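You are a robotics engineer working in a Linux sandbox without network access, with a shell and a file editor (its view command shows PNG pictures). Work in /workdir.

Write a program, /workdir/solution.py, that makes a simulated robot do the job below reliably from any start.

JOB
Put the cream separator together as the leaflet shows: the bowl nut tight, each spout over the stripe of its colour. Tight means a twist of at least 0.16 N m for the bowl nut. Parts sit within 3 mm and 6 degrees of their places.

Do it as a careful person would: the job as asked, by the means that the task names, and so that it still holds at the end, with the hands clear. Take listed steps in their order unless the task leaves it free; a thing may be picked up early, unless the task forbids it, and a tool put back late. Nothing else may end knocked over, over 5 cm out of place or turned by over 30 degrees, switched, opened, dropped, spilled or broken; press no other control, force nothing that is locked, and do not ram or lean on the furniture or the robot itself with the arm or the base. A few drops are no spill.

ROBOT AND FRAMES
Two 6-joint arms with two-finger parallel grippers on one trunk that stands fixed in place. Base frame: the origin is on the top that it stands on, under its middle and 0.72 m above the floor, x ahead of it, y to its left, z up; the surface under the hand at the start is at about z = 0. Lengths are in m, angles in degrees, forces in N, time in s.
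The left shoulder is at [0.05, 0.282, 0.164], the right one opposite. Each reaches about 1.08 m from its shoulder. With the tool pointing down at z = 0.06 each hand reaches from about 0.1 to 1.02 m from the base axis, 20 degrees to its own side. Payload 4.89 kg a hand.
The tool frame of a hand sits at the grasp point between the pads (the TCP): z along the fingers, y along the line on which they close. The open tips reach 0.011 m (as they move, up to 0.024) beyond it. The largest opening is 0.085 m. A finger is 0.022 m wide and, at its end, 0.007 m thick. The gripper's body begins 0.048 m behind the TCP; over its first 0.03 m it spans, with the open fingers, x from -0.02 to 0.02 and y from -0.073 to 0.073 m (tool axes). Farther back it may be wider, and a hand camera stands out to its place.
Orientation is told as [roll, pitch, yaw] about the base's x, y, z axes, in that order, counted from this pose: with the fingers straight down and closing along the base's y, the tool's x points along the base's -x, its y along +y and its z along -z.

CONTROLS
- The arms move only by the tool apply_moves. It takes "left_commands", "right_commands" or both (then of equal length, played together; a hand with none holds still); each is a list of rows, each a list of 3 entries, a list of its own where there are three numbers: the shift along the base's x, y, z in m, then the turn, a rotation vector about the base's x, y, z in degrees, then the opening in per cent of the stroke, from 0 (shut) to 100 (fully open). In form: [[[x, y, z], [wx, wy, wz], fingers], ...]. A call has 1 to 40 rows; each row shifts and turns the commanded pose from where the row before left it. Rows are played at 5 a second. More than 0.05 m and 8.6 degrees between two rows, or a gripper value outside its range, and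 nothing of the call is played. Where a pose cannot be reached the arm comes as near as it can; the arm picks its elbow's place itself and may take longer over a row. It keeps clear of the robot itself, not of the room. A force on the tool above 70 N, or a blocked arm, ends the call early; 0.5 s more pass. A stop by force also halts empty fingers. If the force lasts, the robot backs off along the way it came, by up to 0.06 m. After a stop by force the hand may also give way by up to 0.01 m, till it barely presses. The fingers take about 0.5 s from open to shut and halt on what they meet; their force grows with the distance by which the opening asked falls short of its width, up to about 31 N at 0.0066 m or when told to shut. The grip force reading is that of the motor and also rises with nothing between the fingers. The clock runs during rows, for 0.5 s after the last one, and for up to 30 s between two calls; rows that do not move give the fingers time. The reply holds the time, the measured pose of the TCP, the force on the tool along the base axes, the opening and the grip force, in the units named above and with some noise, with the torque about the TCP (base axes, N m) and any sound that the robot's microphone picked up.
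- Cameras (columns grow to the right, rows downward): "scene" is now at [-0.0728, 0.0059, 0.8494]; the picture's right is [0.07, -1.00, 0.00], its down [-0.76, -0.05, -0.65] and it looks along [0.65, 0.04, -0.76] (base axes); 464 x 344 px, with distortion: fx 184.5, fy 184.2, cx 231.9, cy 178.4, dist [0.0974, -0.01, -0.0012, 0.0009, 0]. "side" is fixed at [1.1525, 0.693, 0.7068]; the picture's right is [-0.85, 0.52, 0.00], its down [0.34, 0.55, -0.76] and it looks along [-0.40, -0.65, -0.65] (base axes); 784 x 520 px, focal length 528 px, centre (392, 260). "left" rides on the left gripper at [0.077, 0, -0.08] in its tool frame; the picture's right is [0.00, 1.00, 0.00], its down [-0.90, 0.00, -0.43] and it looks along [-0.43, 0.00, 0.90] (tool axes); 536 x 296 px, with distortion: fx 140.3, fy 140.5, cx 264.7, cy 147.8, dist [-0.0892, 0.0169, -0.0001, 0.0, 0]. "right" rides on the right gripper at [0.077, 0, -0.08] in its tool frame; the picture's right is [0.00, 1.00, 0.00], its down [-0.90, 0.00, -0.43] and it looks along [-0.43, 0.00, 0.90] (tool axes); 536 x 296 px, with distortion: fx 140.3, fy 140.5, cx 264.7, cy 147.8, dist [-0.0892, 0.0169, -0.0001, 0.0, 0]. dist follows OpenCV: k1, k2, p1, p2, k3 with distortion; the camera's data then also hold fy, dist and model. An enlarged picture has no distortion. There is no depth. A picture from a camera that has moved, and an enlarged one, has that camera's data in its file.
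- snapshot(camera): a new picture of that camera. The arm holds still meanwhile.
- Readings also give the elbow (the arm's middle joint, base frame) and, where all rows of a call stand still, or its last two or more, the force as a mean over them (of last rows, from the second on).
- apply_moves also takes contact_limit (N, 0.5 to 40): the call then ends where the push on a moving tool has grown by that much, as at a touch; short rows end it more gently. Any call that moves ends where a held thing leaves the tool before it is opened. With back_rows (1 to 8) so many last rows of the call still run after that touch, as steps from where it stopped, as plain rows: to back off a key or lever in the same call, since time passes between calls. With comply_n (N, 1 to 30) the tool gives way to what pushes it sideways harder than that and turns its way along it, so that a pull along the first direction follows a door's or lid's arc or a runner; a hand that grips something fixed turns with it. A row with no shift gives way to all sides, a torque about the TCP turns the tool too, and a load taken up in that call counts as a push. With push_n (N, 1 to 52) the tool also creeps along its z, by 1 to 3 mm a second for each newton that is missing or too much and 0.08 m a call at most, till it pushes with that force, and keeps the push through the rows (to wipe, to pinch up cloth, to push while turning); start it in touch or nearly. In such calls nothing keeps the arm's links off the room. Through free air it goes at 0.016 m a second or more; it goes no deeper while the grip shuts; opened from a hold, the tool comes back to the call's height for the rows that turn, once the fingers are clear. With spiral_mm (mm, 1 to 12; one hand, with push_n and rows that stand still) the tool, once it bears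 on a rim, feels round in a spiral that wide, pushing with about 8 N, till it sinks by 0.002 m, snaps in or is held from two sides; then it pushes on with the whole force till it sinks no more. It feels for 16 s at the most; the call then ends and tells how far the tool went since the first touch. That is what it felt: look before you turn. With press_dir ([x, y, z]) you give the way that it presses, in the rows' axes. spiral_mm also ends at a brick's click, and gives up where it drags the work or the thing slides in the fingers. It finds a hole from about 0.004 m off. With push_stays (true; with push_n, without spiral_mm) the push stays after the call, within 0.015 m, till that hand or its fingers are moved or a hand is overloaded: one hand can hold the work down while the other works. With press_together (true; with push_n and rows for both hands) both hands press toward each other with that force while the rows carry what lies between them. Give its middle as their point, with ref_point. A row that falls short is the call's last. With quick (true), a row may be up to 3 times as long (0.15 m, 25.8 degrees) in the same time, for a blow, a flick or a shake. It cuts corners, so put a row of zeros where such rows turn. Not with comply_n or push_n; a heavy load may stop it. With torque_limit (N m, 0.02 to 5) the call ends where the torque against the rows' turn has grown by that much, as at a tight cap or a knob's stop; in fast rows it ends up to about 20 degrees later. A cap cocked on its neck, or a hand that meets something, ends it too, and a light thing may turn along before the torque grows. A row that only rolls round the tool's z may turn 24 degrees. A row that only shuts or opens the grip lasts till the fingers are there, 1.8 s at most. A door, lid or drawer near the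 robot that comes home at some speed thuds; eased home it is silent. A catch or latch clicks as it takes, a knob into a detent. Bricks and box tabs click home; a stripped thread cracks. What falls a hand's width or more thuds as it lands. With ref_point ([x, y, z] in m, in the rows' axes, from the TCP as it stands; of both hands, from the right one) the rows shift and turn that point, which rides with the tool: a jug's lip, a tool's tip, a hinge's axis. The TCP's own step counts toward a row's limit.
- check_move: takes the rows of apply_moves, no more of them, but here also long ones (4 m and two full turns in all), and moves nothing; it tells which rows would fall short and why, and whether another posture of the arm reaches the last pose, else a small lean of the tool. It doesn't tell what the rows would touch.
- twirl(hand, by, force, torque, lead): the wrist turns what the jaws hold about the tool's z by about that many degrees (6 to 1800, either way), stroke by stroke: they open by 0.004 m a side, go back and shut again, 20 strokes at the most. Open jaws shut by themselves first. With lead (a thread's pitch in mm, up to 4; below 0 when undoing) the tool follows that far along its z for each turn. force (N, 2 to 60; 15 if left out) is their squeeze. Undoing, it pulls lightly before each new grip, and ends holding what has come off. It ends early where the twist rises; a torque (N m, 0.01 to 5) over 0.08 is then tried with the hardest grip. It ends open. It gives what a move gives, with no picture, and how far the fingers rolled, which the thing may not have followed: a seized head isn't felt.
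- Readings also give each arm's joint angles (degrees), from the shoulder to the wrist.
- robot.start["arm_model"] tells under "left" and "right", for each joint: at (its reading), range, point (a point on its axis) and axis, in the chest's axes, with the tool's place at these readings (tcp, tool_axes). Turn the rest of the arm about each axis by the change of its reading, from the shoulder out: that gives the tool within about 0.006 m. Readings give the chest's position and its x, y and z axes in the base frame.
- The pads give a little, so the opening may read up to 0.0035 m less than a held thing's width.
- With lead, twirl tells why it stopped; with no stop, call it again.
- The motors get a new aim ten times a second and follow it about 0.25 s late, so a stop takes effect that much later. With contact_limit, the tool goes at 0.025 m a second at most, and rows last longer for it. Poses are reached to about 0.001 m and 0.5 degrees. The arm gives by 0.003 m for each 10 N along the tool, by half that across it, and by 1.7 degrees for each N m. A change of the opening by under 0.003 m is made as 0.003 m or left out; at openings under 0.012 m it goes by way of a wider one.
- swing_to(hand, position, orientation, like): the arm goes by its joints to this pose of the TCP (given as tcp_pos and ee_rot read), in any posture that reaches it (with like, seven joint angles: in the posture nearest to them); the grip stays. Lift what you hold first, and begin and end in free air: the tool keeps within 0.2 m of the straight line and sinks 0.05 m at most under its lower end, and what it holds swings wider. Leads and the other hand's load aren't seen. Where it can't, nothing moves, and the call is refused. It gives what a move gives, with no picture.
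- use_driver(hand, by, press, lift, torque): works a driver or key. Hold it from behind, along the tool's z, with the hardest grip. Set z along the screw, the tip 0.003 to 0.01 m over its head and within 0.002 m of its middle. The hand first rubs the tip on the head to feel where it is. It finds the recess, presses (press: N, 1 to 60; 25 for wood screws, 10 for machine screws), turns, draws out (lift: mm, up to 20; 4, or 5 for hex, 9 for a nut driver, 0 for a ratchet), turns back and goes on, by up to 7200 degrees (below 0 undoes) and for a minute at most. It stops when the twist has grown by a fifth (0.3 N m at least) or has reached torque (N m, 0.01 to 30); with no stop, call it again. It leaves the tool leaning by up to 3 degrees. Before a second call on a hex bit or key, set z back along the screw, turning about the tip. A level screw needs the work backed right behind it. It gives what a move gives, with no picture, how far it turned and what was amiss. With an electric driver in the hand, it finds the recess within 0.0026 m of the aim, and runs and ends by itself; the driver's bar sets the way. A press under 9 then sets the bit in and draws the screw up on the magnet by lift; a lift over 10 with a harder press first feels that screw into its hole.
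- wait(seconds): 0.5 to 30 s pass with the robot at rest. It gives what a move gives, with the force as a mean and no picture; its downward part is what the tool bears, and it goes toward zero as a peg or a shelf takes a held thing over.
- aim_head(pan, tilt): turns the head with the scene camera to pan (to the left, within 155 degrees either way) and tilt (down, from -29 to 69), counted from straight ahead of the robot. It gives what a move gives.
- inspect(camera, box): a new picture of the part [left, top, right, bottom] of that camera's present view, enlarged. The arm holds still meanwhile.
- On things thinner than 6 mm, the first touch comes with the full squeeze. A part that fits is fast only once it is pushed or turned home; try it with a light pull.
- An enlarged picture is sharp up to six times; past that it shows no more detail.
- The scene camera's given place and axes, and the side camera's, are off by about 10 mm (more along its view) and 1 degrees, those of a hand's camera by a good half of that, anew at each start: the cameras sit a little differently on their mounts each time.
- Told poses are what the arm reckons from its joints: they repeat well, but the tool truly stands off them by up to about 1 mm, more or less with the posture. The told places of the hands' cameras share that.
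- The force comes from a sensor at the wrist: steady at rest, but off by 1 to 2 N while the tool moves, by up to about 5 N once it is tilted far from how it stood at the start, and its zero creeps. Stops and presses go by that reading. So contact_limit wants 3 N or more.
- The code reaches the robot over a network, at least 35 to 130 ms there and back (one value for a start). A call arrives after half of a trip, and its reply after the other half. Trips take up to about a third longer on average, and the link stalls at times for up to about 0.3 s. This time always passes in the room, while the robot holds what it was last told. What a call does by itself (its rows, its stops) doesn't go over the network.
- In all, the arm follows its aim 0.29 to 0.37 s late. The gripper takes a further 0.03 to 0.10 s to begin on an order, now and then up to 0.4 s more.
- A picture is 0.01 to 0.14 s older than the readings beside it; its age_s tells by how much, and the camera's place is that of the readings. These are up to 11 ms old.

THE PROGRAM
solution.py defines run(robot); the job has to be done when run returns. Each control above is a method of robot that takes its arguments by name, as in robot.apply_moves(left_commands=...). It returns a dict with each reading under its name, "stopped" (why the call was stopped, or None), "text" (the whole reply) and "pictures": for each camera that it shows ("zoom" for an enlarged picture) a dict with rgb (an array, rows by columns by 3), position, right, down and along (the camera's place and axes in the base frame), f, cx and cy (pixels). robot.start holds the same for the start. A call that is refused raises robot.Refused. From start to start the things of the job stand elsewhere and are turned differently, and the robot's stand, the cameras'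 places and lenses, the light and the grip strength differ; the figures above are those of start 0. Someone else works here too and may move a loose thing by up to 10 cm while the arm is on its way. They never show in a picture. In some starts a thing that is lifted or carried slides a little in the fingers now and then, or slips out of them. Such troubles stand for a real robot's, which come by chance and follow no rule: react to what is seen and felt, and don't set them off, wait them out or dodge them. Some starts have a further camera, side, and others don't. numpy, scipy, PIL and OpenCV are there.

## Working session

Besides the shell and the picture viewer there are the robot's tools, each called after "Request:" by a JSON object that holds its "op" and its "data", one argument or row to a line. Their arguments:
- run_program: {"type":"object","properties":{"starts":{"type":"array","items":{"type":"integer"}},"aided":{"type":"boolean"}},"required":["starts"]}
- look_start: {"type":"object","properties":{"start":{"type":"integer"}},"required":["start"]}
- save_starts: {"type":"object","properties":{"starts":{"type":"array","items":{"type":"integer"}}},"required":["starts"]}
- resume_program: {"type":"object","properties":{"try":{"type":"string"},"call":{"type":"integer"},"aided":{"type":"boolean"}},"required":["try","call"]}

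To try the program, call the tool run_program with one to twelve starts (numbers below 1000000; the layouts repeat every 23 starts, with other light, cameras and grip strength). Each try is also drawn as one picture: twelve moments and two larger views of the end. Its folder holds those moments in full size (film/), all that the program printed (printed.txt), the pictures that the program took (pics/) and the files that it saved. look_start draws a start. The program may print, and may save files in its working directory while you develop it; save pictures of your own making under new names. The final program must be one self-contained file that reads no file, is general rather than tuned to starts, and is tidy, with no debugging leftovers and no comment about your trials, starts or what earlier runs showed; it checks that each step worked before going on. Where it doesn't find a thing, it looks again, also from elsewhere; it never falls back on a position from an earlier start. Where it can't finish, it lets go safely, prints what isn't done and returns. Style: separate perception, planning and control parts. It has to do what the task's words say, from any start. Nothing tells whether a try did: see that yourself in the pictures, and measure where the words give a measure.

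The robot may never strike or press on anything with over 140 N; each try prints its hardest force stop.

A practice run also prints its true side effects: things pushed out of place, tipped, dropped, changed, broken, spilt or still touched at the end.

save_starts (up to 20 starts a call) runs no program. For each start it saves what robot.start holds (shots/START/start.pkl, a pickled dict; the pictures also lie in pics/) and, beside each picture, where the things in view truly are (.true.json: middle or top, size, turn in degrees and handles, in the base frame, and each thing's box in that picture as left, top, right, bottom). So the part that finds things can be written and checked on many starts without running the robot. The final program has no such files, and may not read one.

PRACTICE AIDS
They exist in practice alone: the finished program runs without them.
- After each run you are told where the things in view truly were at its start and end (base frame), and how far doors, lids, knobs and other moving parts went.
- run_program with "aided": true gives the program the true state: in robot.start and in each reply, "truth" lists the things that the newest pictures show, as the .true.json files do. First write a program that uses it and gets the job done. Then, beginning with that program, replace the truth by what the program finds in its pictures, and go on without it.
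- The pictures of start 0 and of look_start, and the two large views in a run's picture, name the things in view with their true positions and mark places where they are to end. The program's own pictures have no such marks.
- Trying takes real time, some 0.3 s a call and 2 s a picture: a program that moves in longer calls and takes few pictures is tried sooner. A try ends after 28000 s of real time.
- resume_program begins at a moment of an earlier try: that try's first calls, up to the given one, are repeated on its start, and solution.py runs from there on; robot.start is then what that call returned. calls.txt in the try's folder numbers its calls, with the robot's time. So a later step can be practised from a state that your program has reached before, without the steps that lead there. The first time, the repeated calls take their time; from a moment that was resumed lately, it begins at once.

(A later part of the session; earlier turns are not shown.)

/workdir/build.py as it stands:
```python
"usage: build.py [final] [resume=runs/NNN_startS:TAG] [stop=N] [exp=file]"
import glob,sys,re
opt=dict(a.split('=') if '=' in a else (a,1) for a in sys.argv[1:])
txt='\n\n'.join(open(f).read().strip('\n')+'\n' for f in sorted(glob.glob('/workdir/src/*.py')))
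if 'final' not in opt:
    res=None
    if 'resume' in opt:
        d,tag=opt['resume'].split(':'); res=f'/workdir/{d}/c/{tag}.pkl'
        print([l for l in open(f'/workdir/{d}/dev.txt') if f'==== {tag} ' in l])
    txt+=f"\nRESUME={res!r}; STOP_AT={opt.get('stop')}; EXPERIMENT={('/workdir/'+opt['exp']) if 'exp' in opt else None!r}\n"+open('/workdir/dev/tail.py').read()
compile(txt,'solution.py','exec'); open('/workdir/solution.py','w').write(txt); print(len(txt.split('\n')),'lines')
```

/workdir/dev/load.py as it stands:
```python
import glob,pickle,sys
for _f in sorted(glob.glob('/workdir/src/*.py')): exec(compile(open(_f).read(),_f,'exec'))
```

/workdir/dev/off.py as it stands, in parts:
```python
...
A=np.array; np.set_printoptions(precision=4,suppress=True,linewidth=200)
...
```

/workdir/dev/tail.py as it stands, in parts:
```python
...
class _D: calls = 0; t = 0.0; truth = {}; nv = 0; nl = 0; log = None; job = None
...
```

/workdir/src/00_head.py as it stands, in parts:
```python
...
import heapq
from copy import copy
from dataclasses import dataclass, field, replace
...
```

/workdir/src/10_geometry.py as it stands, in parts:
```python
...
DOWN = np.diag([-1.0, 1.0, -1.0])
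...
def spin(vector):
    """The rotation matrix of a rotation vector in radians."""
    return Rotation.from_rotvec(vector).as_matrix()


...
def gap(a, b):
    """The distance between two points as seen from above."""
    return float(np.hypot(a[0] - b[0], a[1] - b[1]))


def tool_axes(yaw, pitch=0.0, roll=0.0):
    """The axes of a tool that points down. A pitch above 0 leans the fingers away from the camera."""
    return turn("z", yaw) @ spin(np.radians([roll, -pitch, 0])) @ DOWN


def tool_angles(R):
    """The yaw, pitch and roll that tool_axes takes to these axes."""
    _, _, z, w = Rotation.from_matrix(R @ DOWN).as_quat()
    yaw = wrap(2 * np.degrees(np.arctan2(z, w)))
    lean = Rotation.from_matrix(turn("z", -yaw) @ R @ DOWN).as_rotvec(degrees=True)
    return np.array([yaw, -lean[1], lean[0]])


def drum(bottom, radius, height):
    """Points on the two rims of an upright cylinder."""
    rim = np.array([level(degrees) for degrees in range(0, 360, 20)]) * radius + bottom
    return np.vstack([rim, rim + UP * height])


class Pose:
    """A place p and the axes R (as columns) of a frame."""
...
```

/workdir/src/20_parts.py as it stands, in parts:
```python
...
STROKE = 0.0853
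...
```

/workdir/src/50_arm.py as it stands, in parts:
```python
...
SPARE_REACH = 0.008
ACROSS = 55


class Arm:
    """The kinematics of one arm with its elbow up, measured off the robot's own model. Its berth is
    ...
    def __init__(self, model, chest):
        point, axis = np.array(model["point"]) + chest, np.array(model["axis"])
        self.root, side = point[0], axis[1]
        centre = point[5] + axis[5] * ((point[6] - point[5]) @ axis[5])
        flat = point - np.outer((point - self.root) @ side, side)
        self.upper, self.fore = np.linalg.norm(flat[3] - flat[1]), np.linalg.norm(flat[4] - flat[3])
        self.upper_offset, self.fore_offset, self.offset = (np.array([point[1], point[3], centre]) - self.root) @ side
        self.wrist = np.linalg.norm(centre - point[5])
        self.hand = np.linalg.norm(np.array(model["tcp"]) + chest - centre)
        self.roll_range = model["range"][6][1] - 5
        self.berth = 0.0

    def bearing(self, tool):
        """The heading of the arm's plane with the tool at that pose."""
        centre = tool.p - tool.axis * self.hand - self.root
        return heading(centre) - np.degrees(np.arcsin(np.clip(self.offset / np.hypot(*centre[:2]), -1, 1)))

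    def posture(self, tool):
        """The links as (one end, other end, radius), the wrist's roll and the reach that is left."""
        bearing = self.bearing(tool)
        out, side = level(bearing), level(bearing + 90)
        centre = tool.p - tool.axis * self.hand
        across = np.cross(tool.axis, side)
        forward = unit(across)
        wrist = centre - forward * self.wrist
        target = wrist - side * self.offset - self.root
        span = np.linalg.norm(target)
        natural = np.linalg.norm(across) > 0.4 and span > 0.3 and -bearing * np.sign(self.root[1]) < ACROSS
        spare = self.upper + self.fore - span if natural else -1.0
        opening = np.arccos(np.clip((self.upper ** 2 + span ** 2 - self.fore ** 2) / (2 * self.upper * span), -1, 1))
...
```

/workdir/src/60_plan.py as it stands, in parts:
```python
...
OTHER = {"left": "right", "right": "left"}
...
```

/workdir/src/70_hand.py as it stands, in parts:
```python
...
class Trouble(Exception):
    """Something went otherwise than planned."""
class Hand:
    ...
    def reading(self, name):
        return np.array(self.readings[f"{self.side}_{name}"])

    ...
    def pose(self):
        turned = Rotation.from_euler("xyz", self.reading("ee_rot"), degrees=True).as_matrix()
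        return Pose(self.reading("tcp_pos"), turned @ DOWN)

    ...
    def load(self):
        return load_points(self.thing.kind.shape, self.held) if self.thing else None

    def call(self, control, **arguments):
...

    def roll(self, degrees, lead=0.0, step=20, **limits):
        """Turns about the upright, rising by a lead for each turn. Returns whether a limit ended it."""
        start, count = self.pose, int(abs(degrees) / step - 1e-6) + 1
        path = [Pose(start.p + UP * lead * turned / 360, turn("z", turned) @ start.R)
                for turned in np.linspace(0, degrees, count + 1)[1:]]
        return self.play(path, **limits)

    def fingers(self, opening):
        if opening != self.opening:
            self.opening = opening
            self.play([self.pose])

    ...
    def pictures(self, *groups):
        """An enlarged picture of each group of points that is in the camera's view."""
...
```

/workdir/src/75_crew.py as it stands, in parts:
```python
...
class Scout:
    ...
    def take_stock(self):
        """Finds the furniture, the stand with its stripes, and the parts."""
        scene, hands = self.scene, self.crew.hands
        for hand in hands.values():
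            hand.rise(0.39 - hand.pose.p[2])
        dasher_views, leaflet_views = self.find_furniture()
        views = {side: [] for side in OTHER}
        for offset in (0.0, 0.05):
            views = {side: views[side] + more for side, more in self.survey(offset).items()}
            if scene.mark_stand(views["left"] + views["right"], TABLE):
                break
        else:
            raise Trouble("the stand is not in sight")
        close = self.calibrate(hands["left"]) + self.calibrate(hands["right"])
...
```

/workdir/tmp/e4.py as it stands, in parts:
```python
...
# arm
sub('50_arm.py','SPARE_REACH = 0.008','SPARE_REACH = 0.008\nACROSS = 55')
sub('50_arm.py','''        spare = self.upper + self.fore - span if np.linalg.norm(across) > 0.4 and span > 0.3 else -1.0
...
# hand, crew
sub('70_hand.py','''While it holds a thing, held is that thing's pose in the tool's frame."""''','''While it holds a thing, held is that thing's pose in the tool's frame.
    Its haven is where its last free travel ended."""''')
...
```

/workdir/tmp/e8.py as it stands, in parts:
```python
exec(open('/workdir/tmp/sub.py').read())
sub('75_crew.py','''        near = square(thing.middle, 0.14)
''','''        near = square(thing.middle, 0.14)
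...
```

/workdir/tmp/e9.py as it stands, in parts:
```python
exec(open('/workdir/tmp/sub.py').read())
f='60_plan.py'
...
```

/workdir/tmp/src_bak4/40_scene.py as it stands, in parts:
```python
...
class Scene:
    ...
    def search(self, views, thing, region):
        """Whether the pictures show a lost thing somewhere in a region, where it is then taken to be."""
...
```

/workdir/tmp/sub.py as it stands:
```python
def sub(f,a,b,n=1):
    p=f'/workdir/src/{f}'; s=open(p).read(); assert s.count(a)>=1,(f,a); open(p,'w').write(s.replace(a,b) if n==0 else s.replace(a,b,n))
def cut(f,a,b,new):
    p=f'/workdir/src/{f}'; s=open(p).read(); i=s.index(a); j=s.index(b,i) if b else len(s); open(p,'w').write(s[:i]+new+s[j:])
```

```bash
cd /workdir && for s in 69 77; do echo "## $s"; awk '/INJECT/{n++} n>=('$s'==69?2:1)' runs/027_start$s/dev.txt | awk '/fitting cone disc/{f=1} f' | head -17 | cut -c1-170; done; for s in 73 78 79 80 83 87; do echo "## $s"; grep -A200 "INJECT" runs/027_start$s/dev.txt | grep -E "strays.*disc" | cut -c1-130 | sed -n 2p; done
```

```text
## 69
 160  352.0 fitting cone disc right [75. -0. -0.]>[75. -0.  0.] from (741.9,-146.4,10.0) t0>0 drop 0.012 c0.0,0.9 [2.5s]
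 161  357.0     r 1 (723.0,-124.4,130.0) [131.3  -0.2  -0.2] w68.0 F[0.1, 0.0, -0.4] Mz-0.02 
 162  359.5     r 9 (741.9,-145.7,141.3) [75.  -0.1 -0. ] w68.0 F[-0.6, -0.3, 0.1] Mz-0.02 
 163  359.5   L61 confirm DISC s0.75 n395 d(-0.3,0.0,-1.8) a0.0 tilt0.0 | true(1.4,0.4,1.5) tilt 0
 164  359.5   L62 confirm TOP_CONE s0.83 n150 d(-0.2,0.3,-1.5) a0.0 tilt0.0 | true(1.1,0.1,2.5) tilt 0
 164  359.5   L63 confirm DISC s0.84 n101 d(0.5,-0.7,-0.4) a0.0 tilt0.0 | true(0.7,0.9,1.2) tilt 0
 164  359.5   L64 confirm DISC s0.80 n96 d(0.4,0.5,-0.9) a0.0 tilt0.0 | true(0.8,-0.5,1.3) tilt 0
 164  359.5   L65 confirm HOOD s0.72 n170 d(0.1,-0.8,-0.1) a0.0 tilt0.0 | true(1.1,1.5,0.9) tilt 0
 164  359.5   L66 confirm DISC s0.82 n137 d(0.7,0.5,-0.3) a0.0 tilt0.0 | true(0.7,0.1,0.8) tilt 0
 164  359.5   L67 confirm NUT s0.00 n0 d(-7.7,-7.7,0.0) a0.0 tilt0.0
 164  359.5 confirm bowl nut None [0.0s]
 165  364.3     r 19c (741.7,-145.6,52.6) [75.1 -0.1 -0. ] w68.0 F[-0.3, -0.1, 0.2] Mz-0.01 
 166  364.3   L68 confirm DISC s0.78 n393 d(0.1,-0.1,0.3) a0.0 tilt0.0 | true(1.3,0.5,1.2) tilt 0
 167  366.3     r 6c (741.8,-146.4,28.5) [75.1  0.4  0.2] w68.0 F[-0.7, 0.0, 0.1] Mz-0.01 
 168  367.4     r 1 (743.1,-146.4,36.2) [75.   0.5  0. ] w47.9 F[-1.3, -0.1, 13.4] Mz-0.06 
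 169  369.6     r 1 (742.9,-146.4,39.3) [74.9  0.5  0.1] w68.0 F[-0.3, -0.4, 0.0] Mz-0.02 
 169  369.6 !!!! the fingers shut to 48 mm, not to 58 mm
## 77
 138  297.3 fitting cone disc right [ 0.  0. -0.]>[ 0. -0.  0.] from (826.2,-142.5,10.0) t0>0 drop 0.012 c0.0,0.9 [1.9s]
 139  302.0     r 2 (807.3,-120.4,136.2) [130.2  -0.    0. ] w84.7 F[0.2, 0.3, -0.2] Mz-0.02 
 140  303.2     r 1 (807.3,-120.4,136.1) [130.2  -0.    0. ] w68.0 F[0.1, 0.0, -0.1] Mz-0.02 
 141  307.6     r 18 (826.0,-142.9,141.1) [0.2 0.2 0.2] w68.0 F[0.2, 0.2, -0.2] Mz-0.01 
 142  307.6   L52 confirm DISC s0.76 n394 d(0.1,0.1,-1.9) a0.0 tilt0.0 | true(0.7,-0.6,1.7) tilt 0
 143  307.6   L53 confirm TOP_CONE s0.76 n159 d(0.5,-1.2,-0.4) a0.0 tilt0.0 | true(-0.1,0.3,2.3) tilt 0
 143  307.6   L54 confirm DISC s0.71 n18 d(1.4,0.3,0.2) a0.0 tilt0.0 | true(-1.3,-1.3,1.0) tilt 0
 143  307.6 confirm cone disc None [0.0s]
 143  307.6   L55 confirm NUT s0.58 n62 d(0.2,-0.7,-2.6) a0.0 tilt0.0
 143  307.6   L56 confirm FLOAT s0.55 n83 d(0.1,0.4,0.6) a0.0 tilt0.0
 144  312.5     r 19c (825.9,-142.9,53.0) [-0.  -0.2  0.1] w68.0 F[0.2, -0.4, 0.5] Mz0.02 
 145  312.5   L57 confirm DISC s0.73 n405 d(0.0,0.2,0.4) a0.0 tilt0.0 | true(0.7,-0.8,1.2) tilt 0
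 146  314.6     r 6c (826.6,-141.7,27.6) [-0.1  0.1 -0.2] w68.0 F[0.3, -0.4, -0.3] Mz0.02 
 147  315.8     r 1 (827.6,-141.2,37.8) [ 0.2  0.2 -0.1] w46.0 F[0.5, -0.3, 9.9] Mz0.09 STOP stopped in row 1 (right hand): the force on the tool passed its limit at 70 N
 147  315.8 !!!! the right arm stopped short: stopped in row 1 (right hand): the force on the tool passed its limit at 70 N (the readings are from after the stop); the co
 147  315.8 fitting cone disc right [15. 10. -0.]>[15. 10. -0.] from (920.9,-255.0,20.6) t0>0 drop 0.016 c0.0,0.9 [4.9s]
 148  321.9     r 7 (826.4,-141.0,82.1) [-0.   0.2 -0.3] w45.5 F[0.1, -0.6, -0.4] Mz-0.01 STOP stopped in row 3 (right hand): the held thing left the tool; the commanded 
## 73
 257  570.8 strays L110 cone disc 5v s0.81 n748 (834.6,-483.8,20.8) tilt 0 | true(0.4,-0.2,0.9) tilt 0 [2.1s]
## 78
 258  541.7 strays L117 cone disc 5v s0.63 n1019 (787.9,-380.7,29.6) tilt 45 | true(-0.2,0.6,0.6) tilt 45 [1.7s]
## 79
 153  355.8 strays L59 cone disc 5v s0.60 n950 (869.9,-303.5,21.5) tilt 27 | true(-0.7,2.1,1.1) tilt 27 [1.2s]
## 80
 268  527.2 strays L119 cone disc 5v s0.76 n767 (921.5,-483.6,21.2) tilt 0 | true(-0.6,-1.4,0.6) tilt 0 [1.8s]
## 83
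 234  468.6 strays L105 cone disc 5v s0.70 n964 (758.5,-498.9,25.2) tilt 34 | true(1.0,-0.2,0.9) tilt 34 [1.8s]
## 87
 273  624.0 strays L118 cone disc 5v s0.85 n737 (971.0,-496.3,20.6) tilt 0 | true(-1.0,1.3,1.2) tilt 0 [1.9s]
```

```bash
cd /workdir && grep -E "fitting cone disc (left|right).*from \([^)]*,(8|9|10|11)\.[0-9]\)" runs/02*/dev.txt | cut -c1-170 | head; echo; awk '/L130 cone/{f=1} f' runs/027_start74/dev.txt | grep -vE "confirm" | head -24 | cut -c1-170; grep -E "DISC.*confirm|confirm DISC" runs/027_start83/dev.txt | head -0; sed -n '/==== 4 /,/==== 5 /p' runs/027_start83/dev.txt | grep -vE "confirm" | head -12 | cut -c1-150
```

```text
runs/027_start48/dev.txt: 316  667.5 fitting cone disc right [ 0. -0.  0.]>[ 0. -0.  0.] from (632.4,-19.5,10.0) t0>0 drop 0.004 c0.5,0.1 [3.0s]
runs/027_start48/dev.txt: 316  667.5 fitting cone disc right [-54.  -0.   0.]>[-54.  -0.   0.] from (722.4,-229.5,10.0) t0>0 drop 0.004 c0.3,0.1 [6.2s]
runs/027_start48/dev.txt: 316  667.5 fitting cone disc right [45. -0.  0.]>[45. -0.  0.] from (632.4,-319.5,10.0) t0>0 drop 0.004 c0.0,0.1 [1.7s]
runs/027_start48/dev.txt: 316  667.5 fitting cone disc right [-45.  -0.   0.]>[-45.  -0.   0.] from (842.4,-139.5,10.0) t0>0 drop 0.004 c0.2,0.1 [2.1s]
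runs/027_start48/dev.txt: 316  667.5 fitting cone disc right [ 0. -0.  0.]>[ 0. -0.  0.] from (632.4,-19.5,10.0) t0>0 drop 0.004 c0.5,0.1 [3.2s]
runs/027_start48/dev.txt: 316  667.5 fitting cone disc right [-54.  -0.   0.]>[-54.  -0.   0.] from (722.4,-229.5,10.0) t0>0 drop 0.004 c0.3,0.1 [6.3s]
runs/027_start48/dev.txt: 316  667.5 fitting cone disc right [45. -0.  0.]>[45. -0.  0.] from (632.4,-319.5,10.0) t0>0 drop 0.004 c0.0,0.1 [1.7s]
runs/027_start48/dev.txt: 316  667.5 fitting cone disc right [-45.  -0.   0.]>[-45.  -0.   0.] from (842.4,-139.5,10.0) t0>0 drop 0.004 c0.2,0.1 [2.0s]
runs/027_start48/dev.txt: 327  731.4 fitting cone disc right [ 0. -0.  0.]>[ 0. -0.  0.] from (632.4,-19.5,10.0) t0>0 drop 0.004 c0.5,0.1 [3.6s]
runs/027_start48/dev.txt: 327  731.4 fitting cone disc right [-54.  -0.   0.]>[-54.  -0.   0.] from (722.4,-229.5,10.0) t0>0 drop 0.004 c0.3,0.1 [6.2s]

 305  700.1 strays L130 cone disc 5v s0.75 n877 (616.8,53.4,10.0) tilt 0 | true(0.2,-0.4,-0.3) tilt 0 [1.9s]
 305  700.1 fitting cone disc right [30.  0.  0.]>[30. -0.  0.] from (616.8,53.4,10.0) t0>0 drop 0.004 c0.0,0.1 [3.1s]
 306  707.1     r 2 (592.4,67.8,136.7) [1.501e+02 0.000e+00 1.000e-01] w85.3 F[-0.6, 0.2, -0.1] Mz0.02 
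 307  708.2     r 1 (592.4,67.9,136.7) [150.1  -0.    0. ] w68.4 F[-0.6, 0.2, -0.2] Mz0.03 
 308  712.4     r 17 (616.4,53.7,141.9) [29.6  0.1  0. ] w68.4 F[-0.8, 0.4, 0.2] Mz0.02 
 311  717.8     r 19c (616.5,53.7,53.4) [30.2  0.1  0. ] w68.4 F[-0.6, 0.3, 0.4] Mz0.02 
 313  720.0     r 6c (616.7,53.7,28.6) [30.2  0.1  0. ] w68.4 F[-0.5, 0.6, 0.6] Mz0.04 
 314  721.8     r 1 (617.9,54.7,32.8) [29.8  0.1 -0.4] w54.1 F[-0.7, 2.2, 8.4] Mz0.04 
 315  722.9     r 7 (616.5,53.5,69.7) [29.8  0.2  0.1] w46.3 F[-0.7, 0.1, -0.2] Mz0.01 STOP stopped in row 3 (right hand): the held thing left the tool; the commanded pos
 315  722.9 !!!! it slipped out of the fingers
 316  724.6     r 5 (616.4,53.4,141.4) [29.8  0.2  0.1] w46.3 F[-0.8, 0.2, 0.1] Mz0.0 
 317  725.8     r 1 (616.4,53.4,141.5) [29.8  0.2  0.1] w85.3 F[-0.7, 0.2, -0.1] Mz0.0 
 318  727.1     r 3 (621.1,55.4,215.8) [29.8  0.2  0.1] w85.3 F[-0.4, 0.4, 0.0] Mz0.03 
 320  731.4     r 17 (613.2,57.1,216.0) [ 1.497e+02 -1.000e-01  1.000e-01] w85.3 F[-0.3, 0.2, 0.2] Mz0.04 
 322  738.6     r 31 (615.9,48.0,216.2) [-90.2   0.   -0.2] w85.3 F[-0.7, 0.3, -0.1] Mz0.02 
 323  738.6 strays L138 cone disc 3v s0.71 n328 (615.7,53.7,10.0) tilt 0 | true(0.2,-0.7,-0.3) tilt 0 ; s0.64 n34 (718.6,-24.6,22.3) tilt 9 ; s0.39 n79 (757.5,82.1,33.2) 
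 324  751.8     r 17 (639.7,67.3,127.6) [29.8 -0.2  0.2] w85.3 F[-0.8, 0.2, 0.8] Mz0.02 
 326  756.1     r 17 (592.1,69.1,130.0) [ 1.499e+02  1.000e-01 -1.000e-01] w85.3 F[-0.6, 0.1, 0.2] Mz0.02 
 327  756.1 strays L139 cone disc 5v s0.74 n882 (615.8,53.7,10.0) tilt 0 | true(0.2,-0.7,-0.3) tilt 0 [2.1s]
 327  756.1 fitting cone disc left [-30.  -0.   0.]>[-30.  -0.   0.] from (615.8,53.7,10.0) t0>0 drop 0.004 c0.0,0.1 [3.5s]
 328  766.6     r 20 (448.9,-289.9,430.2) [-0.1  0.1 -0.2] w85.3 F[-0.6, 0.5, -0.1] Mz0.02 
 329  767.8     l 1 (450.5,320.5,428.7) [-0.1  0.   0.1] w68.4 F[0.0, -0.6, 0.3] Mz0.0 
 330  770.8     l 11 (615.5,53.6,141.3) [-29.7   0.2  -0. ] w68.4 F[-0.1, 0.0, 0.3] Mz0.03 
 333  776.2     l 19c (615.6,53.6,53.8) [-30.2   0.2  -0. ] w68.4 F[0.1, -0.4, 0.4] Mz0.01 
 144  293.2 ==== 4 fitting the cone disc
 144  293.2 fitting cone disc right [-15.  10.   0.]>[-15.  10.   0.] from (921.4,-304.2,21.6) t0>0 drop 0.012 c0.0,0.9 [4.4s]
 145  300.1     r 8 (919.3,-304.3,140.7) [-15.3   9.7  -0.1] w69.5 F[0.8, -0.9, -0.1] Mz0.02 
 148  304.8     r 19c (918.1,-304.3,65.8) [-14.8  10.3   0. ] w69.5 F[0.8, -1.1, 0.9] Mz0.02 
 150  307.0     r 7c (918.1,-303.6,36.2) [-15.3   9.8  -0.1] w69.5 F[0.7, -1.3, 0.8] Mz0.04 
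 151  308.1     r 1 (918.1,-303.6,36.3) [-15.3   9.8  -0.2] w56.0 F[1.0, -1.6, 1.1] Mz0.05 
 152  310.2     r 7 (918.0,-303.6,141.2) [-15.3   9.8  -0.1] w56.0 F[0.8, -1.0, -0.5] Mz0.01 
 153  313.4     r 11 (717.8,-109.4,202.6) [-14.7  10.2  -0. ] w56.0 F[1.0, -1.3, 0.5] Mz0.05 
 154  313.4   L65 find_held DISC s0.72 n320 d(0.3,0.4,0.7) a1.7 tilt1.7 | true(0.4,-1.2,1.0) tilt 2
 155  315.0     r 4c (717.7,-110.5,202.2) [-15.2   9.8  -0.6] w56.0 F[1.3, -1.0, 0.6] Mz0.01 
 156  315.0   L66 find_held DISC s0.70 n321 d(0.5,0.1,0.4) a0.1 tilt1.1 | true(0.2,-1.1,1.1) tilt 1
 157  315.0   L67 sight_stack STACK s0.46 n923 d(0.5,0.2,0.3) a0.0 tilt0.0
```

```bash
cd /workdir && cat dev/exp.py | head -70; cat dev/off.py
```

```text
"experiment harness on top of src"
exec(open('/workdir/dev/load.py').read())
import cv2
A=np.array
def drum(c,rad,hgt):
    a=np.linspace(0,2*np.pi,16); return np.vstack([np.c_[rad*np.cos(a),rad*np.sin(a),a*0+z] for z in(-hgt,hgt)])+c
class Loud:
    def __init__(s,robot): s.r=robot; s.start=robot.start; s.Refused=robot.Refused; s.seen=set(); s.truth={}; s.n=0
    def __getattr__(s,name):
        def f(**k):
            r=getattr(s.r,name)(**k); s.n+=1
            for l in r['text'].split('\n'):
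                if name not in('inspect','snapshot') and not l.startswith(('left_','right_','time','chest','head','left joints','right joints','stops so','hardest')): print('  >',l[:200].replace("the commanded pose now lies on the row's line, as far along as the tool got",''))
            for t in r.get('truth') or []: s.truth[t['name']]=t
            return r
        return f
class X:
    def __init__(s,robot,start=0):
        s.robot=Loud(robot); rd=dict(pickle.load(open(f'/workdir/shots/{start}/start.pkl','rb'))); s.sidecam=rd['pictures']['side']; rd.update(robot.wait(seconds=.5)); s.rd=rd
        s.L,s.R=Hand(s.robot,'left',rd),Hand(s.robot,'right',rd); s.log=[]
        for h in (s.L,s.R): h.opening=STROKE if h.width>.084 else (h.width if h.reading('grasp_force')<8 else 0)
        if start==0:
            m=pickle.load(open('/workdir/tmp/mm0.pkl','rb'))
            for h in (s.L,s.R): h.mount=Pose(**m[h.side])
    def show(s,h,tag=''):
        print(tag,f"t {s.rd['time']} n {s.robot.n} p",h.reading('tcp_pos'),'rot',np.round(tool_angles(h.pose.R),1),'F',h.force,'M',h.reading('moment'),'w',h.width,'gf',h.reading('grasp_force'))
    def look(s,h,c,rad,tag='',hgt=None):
        v=h.picture(drum(A(c),rad,rad if hgt is None else hgt))
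        if v is not None: s.keep(v,tag,h.side)
        return v
    def keep(s,v,tag,side):
        s.log.append(dict(tag=tag,hand=side,tcp=v.tool and (v.tool.p,v.tool.R),w=v.width,pic=dict(rgb=v.rgb.astype(np.uint8),position=v.told.p,right=v.told.R[:,0],down=v.told.R[:,1],along=v.told.R[:,2],f=v.f,cx=v.centre[0]+.5,cy=v.centre[1]+.5),
            tools={h.side:(h.pose.p,h.pose.R,h.width) for h in (s.L,s.R)}))
    def side(s,c,rad,tag=''):
        L=s.sidecam; Rc=np.column_stack([L['right'],L['down'],L['along']]); q=(A(c)-L['position'])@Rc
        uv=q[:2]/q[2]*L['f']+[L['cx'],L['cy']]; m=rad/q[2]*L['f']+10
        z=s.robot.inspect(camera='side',box=[int(max(0,uv[0]-m)),int(max(0,uv[1]-m)),int(min(784,uv[0]+m)),int(min(520,uv[1]+m))])
        s.keep(View(z['pictures']['zoom']),tag,'side')
    def tr(s,*names):
        for n in names:
            t=s.robot.truth.get(n)
            if t: print('   truth',n,t['centre'],'tilt',t['tilt'],'yaw',t['yaw'],'z',t['foot_top_z'],t['size'])
    def save(s): pickle.dump(s.log,open('log.pkl','wb'))
def gripat(c,zc,yaw,pitch,depth,off=(0,0,0),w=.03):
    "tool whose pad point `depth` behind the tips (on the tool axis) is at c+zc+off"
    R=tool_axes(yaw,pitch); return Pose(A(c)+UP*zc+off-R[:,2]*(finger_reach(w)-depth),R)
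"offline access to the survey data"
exec(open('/workdir/dev/load.py').read())
sys.path.insert(0,'/workdir/dev'); from mont import mont,lab
import time
A=np.array; np.set_printoptions(precision=4,suppress=True,linewidth=200)
STARTS=[2,5,8,9,11,13,14,17,18]
def load(s,run='015'):
    d=pickle.load(open(f'/workdir/runs/{run}_start{s}/log.pkl','rb'))
    try: mm=pickle.load(open(f'/workdir/tmp/mm{s}.pkl','rb'))
    except Exception: mm=None
    for e in d['log']: e['v']=View(e['pic'],mm and Pose(**mm[e['hand']]),Pose(*e['tcp']),e['w'])
    d['views']=lambda tag,hand=None:[e['v'] for e in d['log'] if e['tag']==tag and hand in(None,e['hand'])]
    return d
def draw(v,items,t='',sc=1,gamma=.75,px=7):
    im=lab(cv2.resize(v.rgb.astype(np.uint8),None,fx=sc,fy=sc,interpolation=cv2.INTER_CUBIC),t,gamma)
    for shape,pose in items:
        P,T=v.edges(shape,pose,v.pixel_size(pose.p)*px)
        for u in (v.project(P)+.5)*sc-.5: cv2.circle(im,(int(u[0]*16),int(u[1]*16)),12,(0,255,0),-1,cv2.LINE_AA,4)
    return im
def pm(m): return np.round(m.p*1000,1),np.round(Rotation.from_matrix(m.R).as_rotvec(degrees=True),2)
```

```bash
cd /workdir && python3 - <<'E'
import pickle,glob,re,numpy as np
np.set_printoptions(precision=2,suppress=True,linewidth=200)
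S={}
for f in glob.glob('runs/*/c/start.pkl')+glob.glob('shots/*/start.pkl'):
    n=int(re.search(r'(?:start|shots/)(\d+)',f)[1])
    if n not in S:
        try: S[n]=pickle.load(open(f,'rb'))
        except Exception as e: pass
for n in sorted(S,key=lambda n:(n%23,n)):
    s=S[n]; print(n%23,n,*[f"{np.array(s[h+'_tcp_pos'])} {np.round(s[h+'_joint angles']).astype(int)[[0,1,3,4,6]]}" for h in('left','right')])
s=S[70]; print(s['arm_model']['right']); print(S[24]['arm_model']['right'])
E
```

```text
0 0 [0.62 0.24 0.28] [ 4 11 87 98  4] [ 0.59 -0.21  0.29] [ 8  9 89 97  8]
0 69 [0.54 0.17 0.38] [14  4 80 84 14] [ 0.6  -0.29  0.35] [-1  7 83 89 -1]
1 1 [0.46 0.1  0.36] [23  1 88 88 24] [ 0.61 -0.46  0.35] [-19   6  84  90 -19]
1 24 [0.55 0.11 0.32] [19 10 82 93 19] [ 0.55 -0.47  0.35] [-21  -2  91  89 -21]
1 47 [0.56 0.04 0.31] [25 17 76 93 25] [ 0.57 -0.51  0.32] [-25   1  94  95 -25]
1 70 [0.56 0.03 0.31] [26 18 75 93 26] [ 0.16 -0.63  0.33] [151 -85 105  20 151]
2 2 [0.54 0.15 0.34] [15  6 84 90 15] [ 0.47 -0.31  0.32] [ -4 -13 105  92  -4]
2 48 [0.54 0.15 0.28] [15  6 93 99 15] [ 0.49 -0.28  0.37] [ 1 -8 94 86  1]
3 3 [0.54 0.14 0.35] [16  6 83 90 16] [ 0.51 -0.24  0.37] [ 6 -3 90 86  6]
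3 26 [0.54 0.15 0.35] [15  6 84 90 15] [ 0.6  -0.33  0.37] [-5  5 81 86 -4]
3 49 [0.59 0.16 0.3 ] [13 11 85 96 13] [ 0.59 -0.27  0.28] [ 2  6 92 99  1]
4 4 [0.54 0.16 0.33] [14  5 88 93 14] [ 0.57 -0.29  0.37] [ 0  2 84 87  0]
4 27 [0.6  0.12 0.28] [17 15 83 98 16] [ 0.41 -0.25  0.32] [  6 -18 109  91   6]
4 50 [0.47 0.1  0.38] [24  1 84 86 24] [ 0.53 -0.35  0.35] [-8 -5 95 90 -8]
4 73 [0.53 0.18 0.3 ] [12  3 94 97 12] [ 0.56 -0.33  0.36] [-5  0 88 88 -5]
5 5 [0.57 0.2  0.31] [10  7 88 95 10] [ 0.48 -0.29  0.38] [ 0 -9 94 84  0]
5 28 [0.57 0.22 0.32] [ 7  6 88 94  7] [ 0.5  -0.25  0.33] [ 5 -5 97 92  5]
5 51 [0.46 0.12 0.37] [22 -1 87 86 22] [ 0.64 -0.36  0.33] [-7 11 81 92 -7]
5 74 [0.55 0.13 0.36] [17  8 80 88 17] [ 0.55 -0.28  0.38] [ 1  0 86 86  1]
7 7 [0.52 0.21 0.37] [10  0 87 87 10] [ 0.61 -0.33  0.28] [ -5   7  93 100  -5]
7 30 [0.54 0.16 0.36] [15  5 83 88 15] [ 0.5  -0.26  0.32] [  4  -6 100  94   4]
7 53 [0.53 0.19 0.37] [11  2 84 86 11] [ 0.52 -0.22  0.33] [ 8 -2 94 92  8]
7 76 [0.63 0.18 0.28] [10 16 81 97 10] [ 0.51 -0.24  0.28] [  6  -3 103  99   6]
8 8 [0.55 0.13 0.34] [17  8 83 90 17] [ 0.49 -0.26  0.33] [ 3 -7 99 92  3]
8 31 [0.62 0.2  0.3 ] [ 9 14 82 95  9] [ 0.5  -0.25  0.29] [  4  -5 103  98   4]
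8 54 [0.46 0.1  0.37] [23  1 86 87 23] [ 0.51 -0.23  0.36] [ 6 -3 91 88  6]
8 77 [0.54 0.15 0.36] [15  6 82 88 15] [ 0.51 -0.24  0.28] [  6  -3 103 100   6]
9 9 [0.56 0.04 0.34] [25 16 72 88 25] [ 0.49 -0.42  0.36] [-18 -11  98  87 -18]
9 55 [0.55 0.13 0.34] [17  8 83 91 17] [ 0.46 -0.39  0.33] [-15 -16 107  90 -15]
9 78 [0.63 0.08 0.29] [20 22 71 94 19] [ 0.62 -0.42  0.36] [-14   7  82  88 -14]
10 10 [0.46 0.1  0.37] [24  1 85 86 24] [ 0.45 -0.34  0.38] [ -8 -16  99  83  -8]
10 33 [0.46 0.1  0.38] [24  1 83 85 24] [ 0.37 -0.29  0.31] [ -1 -25 115  90  -1]
10 56 [0.47 0.1  0.38] [24  1 83 85 24] [ 0.53 -0.31  0.28] [ -4  -3 103 100  -4]
10 79 [0.54 0.16 0.33] [14  5 88 93 14] [ 0.56 -0.35  0.3 ] [-7  0 97 97 -7]
11 11 [0.47 0.09 0.37] [24  2 84 86 24] [ 0.55 -0.32  0.28] [ -4  -1 101 100  -4]
11 34 [0.54 0.14 0.33] [16  6 85 92 16] [ 0.48 -0.29  0.34] [ 0 -9 99 90  0]
11 57 [0.55 0.11 0.33] [19 10 82 91 19] [ 0.44 -0.34  0.34] [ -8 -17 105  88  -8]
11 80 [0.55 0.11 0.34] [19 10 79 90 19] [ 0.46 -0.32  0.34] [ -5 -14 104  90  -5]
12 12 [0.56 0.07 0.38] [22 14 70 84 22] [ 0.62 -0.34  0.33] [-5  7 85 92 -6]
12 35 [0.55 0.1  0.32] [20 11 82 92 20] [ 0.5  -0.37  0.28] [-11  -9 108  99 -11]
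13 13 [0.59 0.21 0.28] [ 8  9 90 99  8] [ 0.58 -0.29  0.39] [-1  3 81 84 -1]
13 36 [0.62 0.26 0.29] [ 2 11 86 97  2] [ 0.51 -0.23  0.28] [  7  -2 102 100   7]
13 59 [0.58 0.3  0.33] [-2  4 88 92 -2] [ 0.57 -0.3   0.38] [-2  2 82 85 -2]
14 14 [0.54 0.15 0.38] [15  6 80 85 15] [ 0.39 -0.27  0.32] [  2 -22 111  89   2]
14 37 [0.55 0.11 0.29] [19 10 87 97 19] [ 0.6  -0.36  0.38] [-8  4 81 85 -8]
14 60 [0.62 0.2  0.32] [ 8 12 80 92  8] [ 0.48 -0.29  0.28] [ -1  -9 108  99  -1]
14 83 [0.55 0.12 0.31] [18  9 86 95 18] [ 0.43 -0.21  0.31] [ 11 -12 106  94  11]
15 15 [0.56 0.03 0.35] [26 18 69 87 26] [ 0.58 -0.51  0.37] [-25   2  84  86 -25]
15 38 [0.55 0.13 0.35] [17  8 80 89 17] [ 0.56 -0.37  0.29] [-10   0  98  98 -10]
15 61 [0.55 0.11 0.35] [19 10 80 89 19] [ 0.47 -0.4   0.29] [-16 -14 110  96 -16]
16 16 [0.55 0.12 0.36] [18  9 79 88 18] [ 0.51 -0.39  0.33] [-13  -9 101  92 -13]
16 39 [0.55 0.09 0.29] [21 12 84 97 21] [ 0.5  -0.35  0.32] [ -8  -8 102  94  -8]
17 17 [0.55 0.1  0.29] [20 11 86 98 20] [ 0.48 -0.29  0.38] [ -1 -10  95  85  -1]
17 40 [0.56 0.05 0.34] [24 15 73 88 24] [ 0.45 -0.33  0.35] [ -7 -16 104  88  -7]
17 63 [0.63 0.18 0.3 ] [10 15 79 94 10] [ 0.45 -0.34  0.31] [ -8 -16 109  93  -8]
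18 18 [0.56 0.06 0.35] [24 15 72 87 24] [ 0.54 -0.42  0.29] [-17  -4 103  99 -17]
18 41 [0.56 0.05 0.37] [24 16 68 84 24] [ 0.6  -0.47  0.3 ] [-20   5  91  96 -20]
18 64 [0.56 0.06 0.35] [23 15 72 87 23] [ 0.56 -0.42  0.35] [-16  -2  92  90 -16]
18 87 [0.56 0.07 0.31] [23 14 79 93 23] [ 0.46 -0.4   0.31] [-17 -16 108  92 -17]
19 19 [0.56 0.04 0.31] [25 17 76 92 25] [ 0.47 -0.36  0.36] [-11 -14  99  86 -11]
19 42 [0.62 0.04 0.29] [23 24 69 93 23] [ 0.47 -0.43  0.38] [-20 -13  97  84 -20]
{'at': [151.08, -85.12, 0.0, 105.34, 20.19, 89.98, 151.1], 'range': [[-170.0, 170.0], [-95.0, 112.0], [0.0, 0.0], [2.0, 164.0], [-66.0, 273.0], [-170.0, 170.0], [-175.0, 175.0]], 'point': [[0.06, -0.42, 0.0], [-0.0067, -0.5408, 0.0], [-0.0067, -0.5408, 0.0], [0.4273, -0.6309, 0.0362], [0.3087, -0.5654, 0.404], [0.2472, -0.6766, 0.404], [0.1598, -0.6283, 0.3039]], 'axis': [[0.0, 0.0, 1.0], [-0.4836, -0.8753, 0.0], [0.0, 0.0, 0.0], [-0.4836, -0.8753, 0.0], [0.4836, 0.8753, 0.0], [0.8753, -0.4836, 0.0006], [0.0003, -0.0006, -1.0]], 'slides': [False, False, False, False, False, False, False], 'tcp': [0.1598, -0.6283, 0.1619], 'tool_axes': [[-1.0, 0.0003, -0.0003], [0.0003, 1.0, -0.0006], [0.0003, -0.0006, -1.0]]}
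{'at': [-21.08, -2.1, 0.0, 91.44, 89.31, 89.99, -20.98], 'range': [[-170.0, 170.0], [-95.0, 112.0], [0.0, 0.0], [2.0, 164.0], [-66.0, 273.0], [-170.0, 170.0], [-175.0, 175.0]], 'point': [[0.06, -0.42, 0.0], [0.1096, -0.2912, 0.0], [0.1096, -0.2912, 0.0], [0.048, -0.4079, 0.4248], [0.4137, -0.5488, 0.4292], [0.4594, -0.4303, 0.4292], [0.5527, -0.4663, 0.3292]], 'axis': [[0.0, 0.0, 1.0], [0.3597, 0.9331, 0.0], [0.0, 0.0, 0.0], [0.3597, 0.9331, 0.0], [-0.3597, -0.9331, 0.0], [-0.9331, 0.3597, 0.0006], [-0.0005, 0.0004, -1.0]], 'slides': [False, False, False, False, False, False, False], 'tcp': [0.5526, -0.4662, 0.1871], 'tool_axes': [[-1.0, 0.0018, 0.0005], [0.0018, 1.0, 0.0004], [-0.0005, 0.0004, -1.0]]}
```

View /workdir/runs/027_start70/film.png

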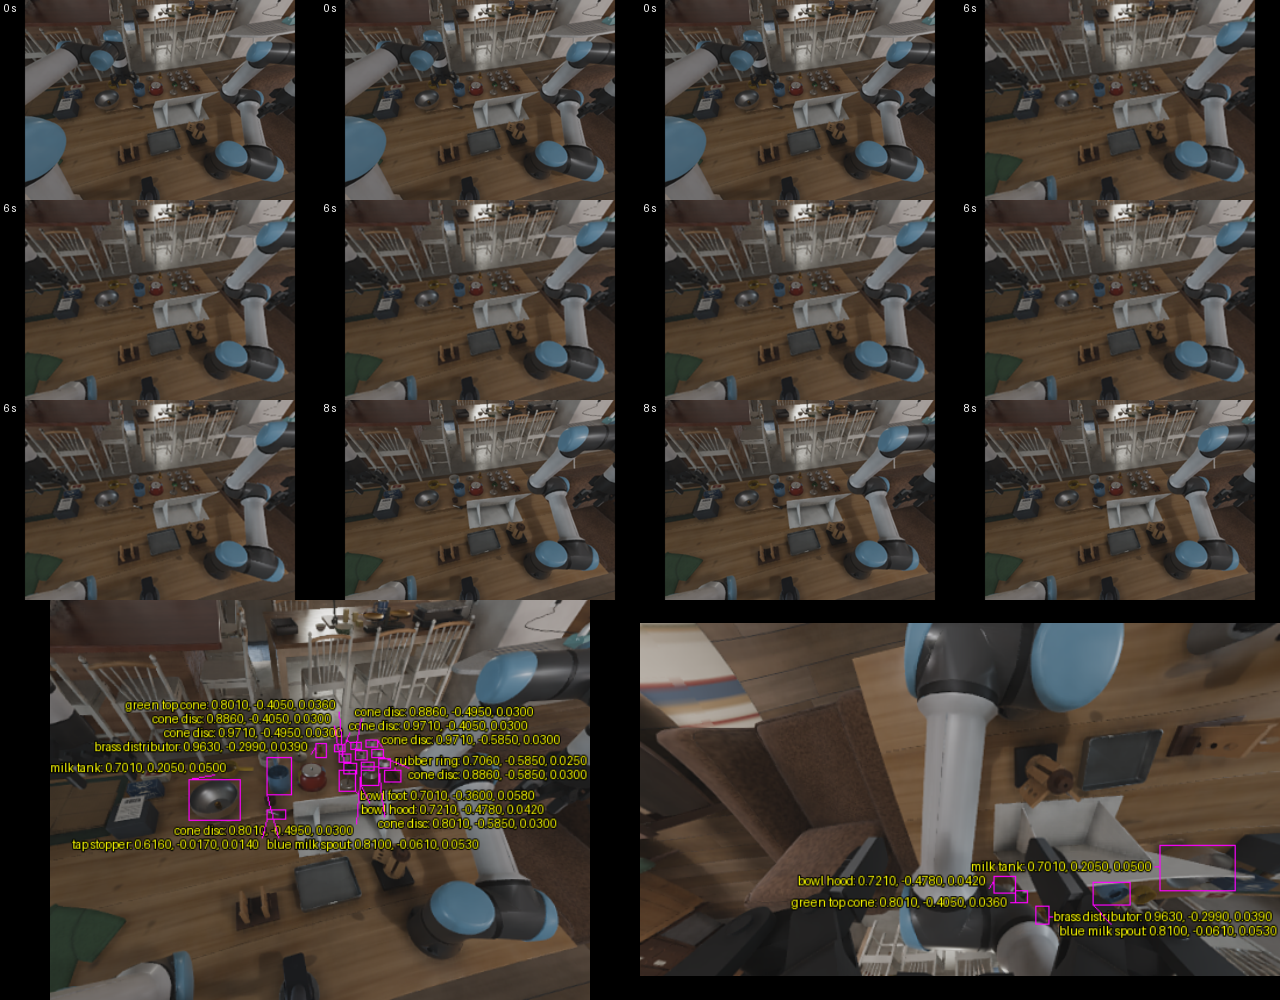

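```bash
cd /workdir && rm -rf tmp/src_bak5 && cp -r src tmp/src_bak5 && python3 - <<'E'
exec(open('/workdir/tmp/sub.py').read())
sub('50_arm.py','''ACROSS = 55
''','''ACROSS = 55
USUAL_POSTURE = np.array([0, -5, 0, 85, 80, 90, 0])
''')
sub('50_arm.py','''        self.berth = 0.0

''','''        self.berth = 0.0
        self.joints = list(zip(point, axis, model["at"]))
        self.tool = Pose(np.array(model["tcp"]) + chest, np.transpose(model["tool_axes"]))

    def tool_at(self, angles):
        """The tool's pose at some joint angles."""
        moved = Pose()
        for (point, axis, at), degrees in zip(self.joints, angles):
            R = spin(axis * np.radians(degrees - at))
            moved = moved * Pose(point - R @ point, R)
        return moved * self.tool

    @staticmethod
    def unfolding(angles):
        """The joint angles on the way from an odd posture to the usual one; none if it isn't odd."""
        far = np.abs(USUAL_POSTURE - angles).max()
        return np.linspace(angles, USUAL_POSTURE, int(far / 20) + 2)[1:] if far > 50 else []

''')
sub('70_hand.py','''    def roll(self, degrees,''','''    def unfold(self):
        """Swings an arm that is in an odd posture into the usual one."""
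        for angles in self.arm.unfolding(self.reading("joint angles")):
            tool = self.arm.tool_at(angles)
            orientation = Rotation.from_matrix(tool.R @ DOWN).as_euler("xyz", degrees=True)
            with suppress(Trouble):
                self.call("swing_to", hand=self.side, position=tool.p.tolist(), orientation=orientation.tolist(), like=angles.tolist())
        if len(self.arm.unfolding(self.reading("joint angles"))):
            raise Trouble(f"the {self.side} arm cannot leave its posture")

    def roll(self, degrees,''')
sub('00_head.py','from copy import copy','from contextlib import suppress\nfrom copy import copy')
sub('75_crew.py','''            hand.rise(0.39 - hand.pose.p[2])
''','''            hand.unfold()
            hand.rise(0.39 - hand.pose.p[2])
''')
E
cat > tmp/t20.py <<'E'
exec(open('/workdir/dev/rep.py').read())
for r in ('027_start70','027_start69'):
    st=pickle.load(open(f'runs/{r}/c/start.pkl','rb'))
    for h in OTHER:
        a=Arm(st['arm_model'][h],A(st['chest position'])); q=A(st[h+'_joint angles'])
        print(r,h,a.tool_at(q).p,st[h+'_tcp_pos'],a.tool_at(USUAL_POSTURE).p,tool_angles(a.tool_at(USUAL_POSTURE).R))
        for x in a.unfolding(q): print('  ',np.round(x),a.tool_at(x).p,np.round(tool_angles(a.tool_at(x).R)))
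E
python3 tmp/t20.py
cat > tmp/x_disc.py <<'E'
def experiment(job):
    h = job.crew.hands['right']; rb = h.robot; h.opening = .068
    def rd(tag=''):
        return f"{tag} z{h.pose.p[2]*1000:.1f} w{h.width*1000:.1f} Fz{h.reading('contact_force')[2]:.1f} gf{h.reading('grasp_force')}"
    def true():
        h.pictures(drum(spot[0] * [1, 1, 0], .05, .05)); ts = [t for t in _D.truth if t['name'] == 'cone disc']
        t = min(ts, key=lambda t: gap(t['centre'], spot[0])); spot[0] = np.array(t['centre']); return t
    def raw(rows, **k):
        r = h.call('apply_moves', right_commands=[[[0, 0, dz], [0, 0, 0], 100 * w / STROKE] for dz, w in rows], **k); h.opening = rows[-1][1]
        odd = [l[:150] for l in r['text'].split('\n') if not l.startswith(('left_', 'right_', 'time', 'chest', 'head', 'left joints', 'right joints', 'stops so', 'hardest'))]
        return ' '.join(l for l in odd if 'asked' not in l)
    spot = [np.array([.743, -.146, .018])]; print(true())
    R = tool_axes(75)
    def go(z): h.go(Pose((*spot[0][:2], z), R), step=.02)
    def finish():
        raw([(.005, h.opening)] * 4); t = true(); print('   lifted', rd(), t['centre'], t['tilt'])
        raw([(-.005, h.opening)] * 3 + [(-.003, h.opening)]); raw([(0, .068)]); raw([(.02, .068)]); true()
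    for w, rise, widths in ((.066, .002, (.062, .059, .056, .046)), (.066, .001, (.062, .059, .056, .046)), (.066, 0, (.062, .059, .056, .046)), (.062, .0, (.057, .046)), (.066, .003, (.062, .059, .056, .046))):
        try:
            go(.05); h.fingers(w); go(.034); raw([(-.002, w)] * 6, contact_limit=3); print('touch', w, rise, rd()); raw([(0, w)] * 2); print(rd('   rest'))
            if rise: raw([(rise, w), (0, w)]); print(rd('   risen'))
            for x in widths: o = raw([(0, x)]); print(rd(f'   {x}'), o)
            finish()
        except Trouble as e: print('trouble', e); h.opening = .068; raw([(0, .068)]); raw([(.02, .068)])
E
python3 build.py resume=runs/027_start69:3 exp=tmp/x_disc.py
```

```text
027_start70 left [0.5606 0.0279 0.3081] [0.5602, 0.0279, 0.3085] [0.509  0.2859 0.4134] [ 0.0015 -0.0017 -0.0032]
027_start70 right [ 0.1599 -0.6283  0.3261] [0.1597, -0.6284, 0.3259] [ 0.5089 -0.286   0.4134] [ 0.0029 -0.0017  0.0018]
   [132. -75.   0. 103.  28.  90. 132.] [ 0.0471 -0.6054  0.3785] [ 0. -0. -0.]
   [113. -65.   0. 100.  35.  90. 113.] [-0.0394 -0.528   0.4216] [ 0. -0. -0.]
   [ 94. -55.   0.  98.  43.  90.  94.] [-0.075  -0.4134  0.4538] [ 0. -0. -0.]
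   [ 76. -45.   0.  95.  50.  90.  76.] [-0.0449 -0.2898  0.4737] [ 0. -0. -0.]
   [ 57. -35.   0.  93.  58.  90.  57.] [ 0.0507 -0.1903  0.4801] [ 0. -0. -0.]
   [ 38. -25.   0.  90.  65.  90.  38.] [ 0.1957 -0.1453  0.4724] [ 0. -0.  0.]
   [ 19. -15.   0.  88.  73.  90.  19.] [ 0.3608 -0.1754  0.4501] [ 0. -0.  0.]
   [ 0. -5.  0. 85. 80. 90.  0.] [ 0.5089 -0.286   0.4134] [ 0. -0.  0.]
027_start69 left [0.5353 0.1681 0.3849] [0.5352, 0.168, 0.3845] [0.509  0.286  0.4133] [-0.0015  0.0025 -0.0029]
027_start69 right [ 0.6026 -0.2946  0.3486] [0.6023, -0.295, 0.349] [ 0.5091 -0.2861  0.4132] [-0.0014  0.0001 -0.0021]
[' 137  300.9 ==== 3 fitting the cone disc\n']
2407 lines
```

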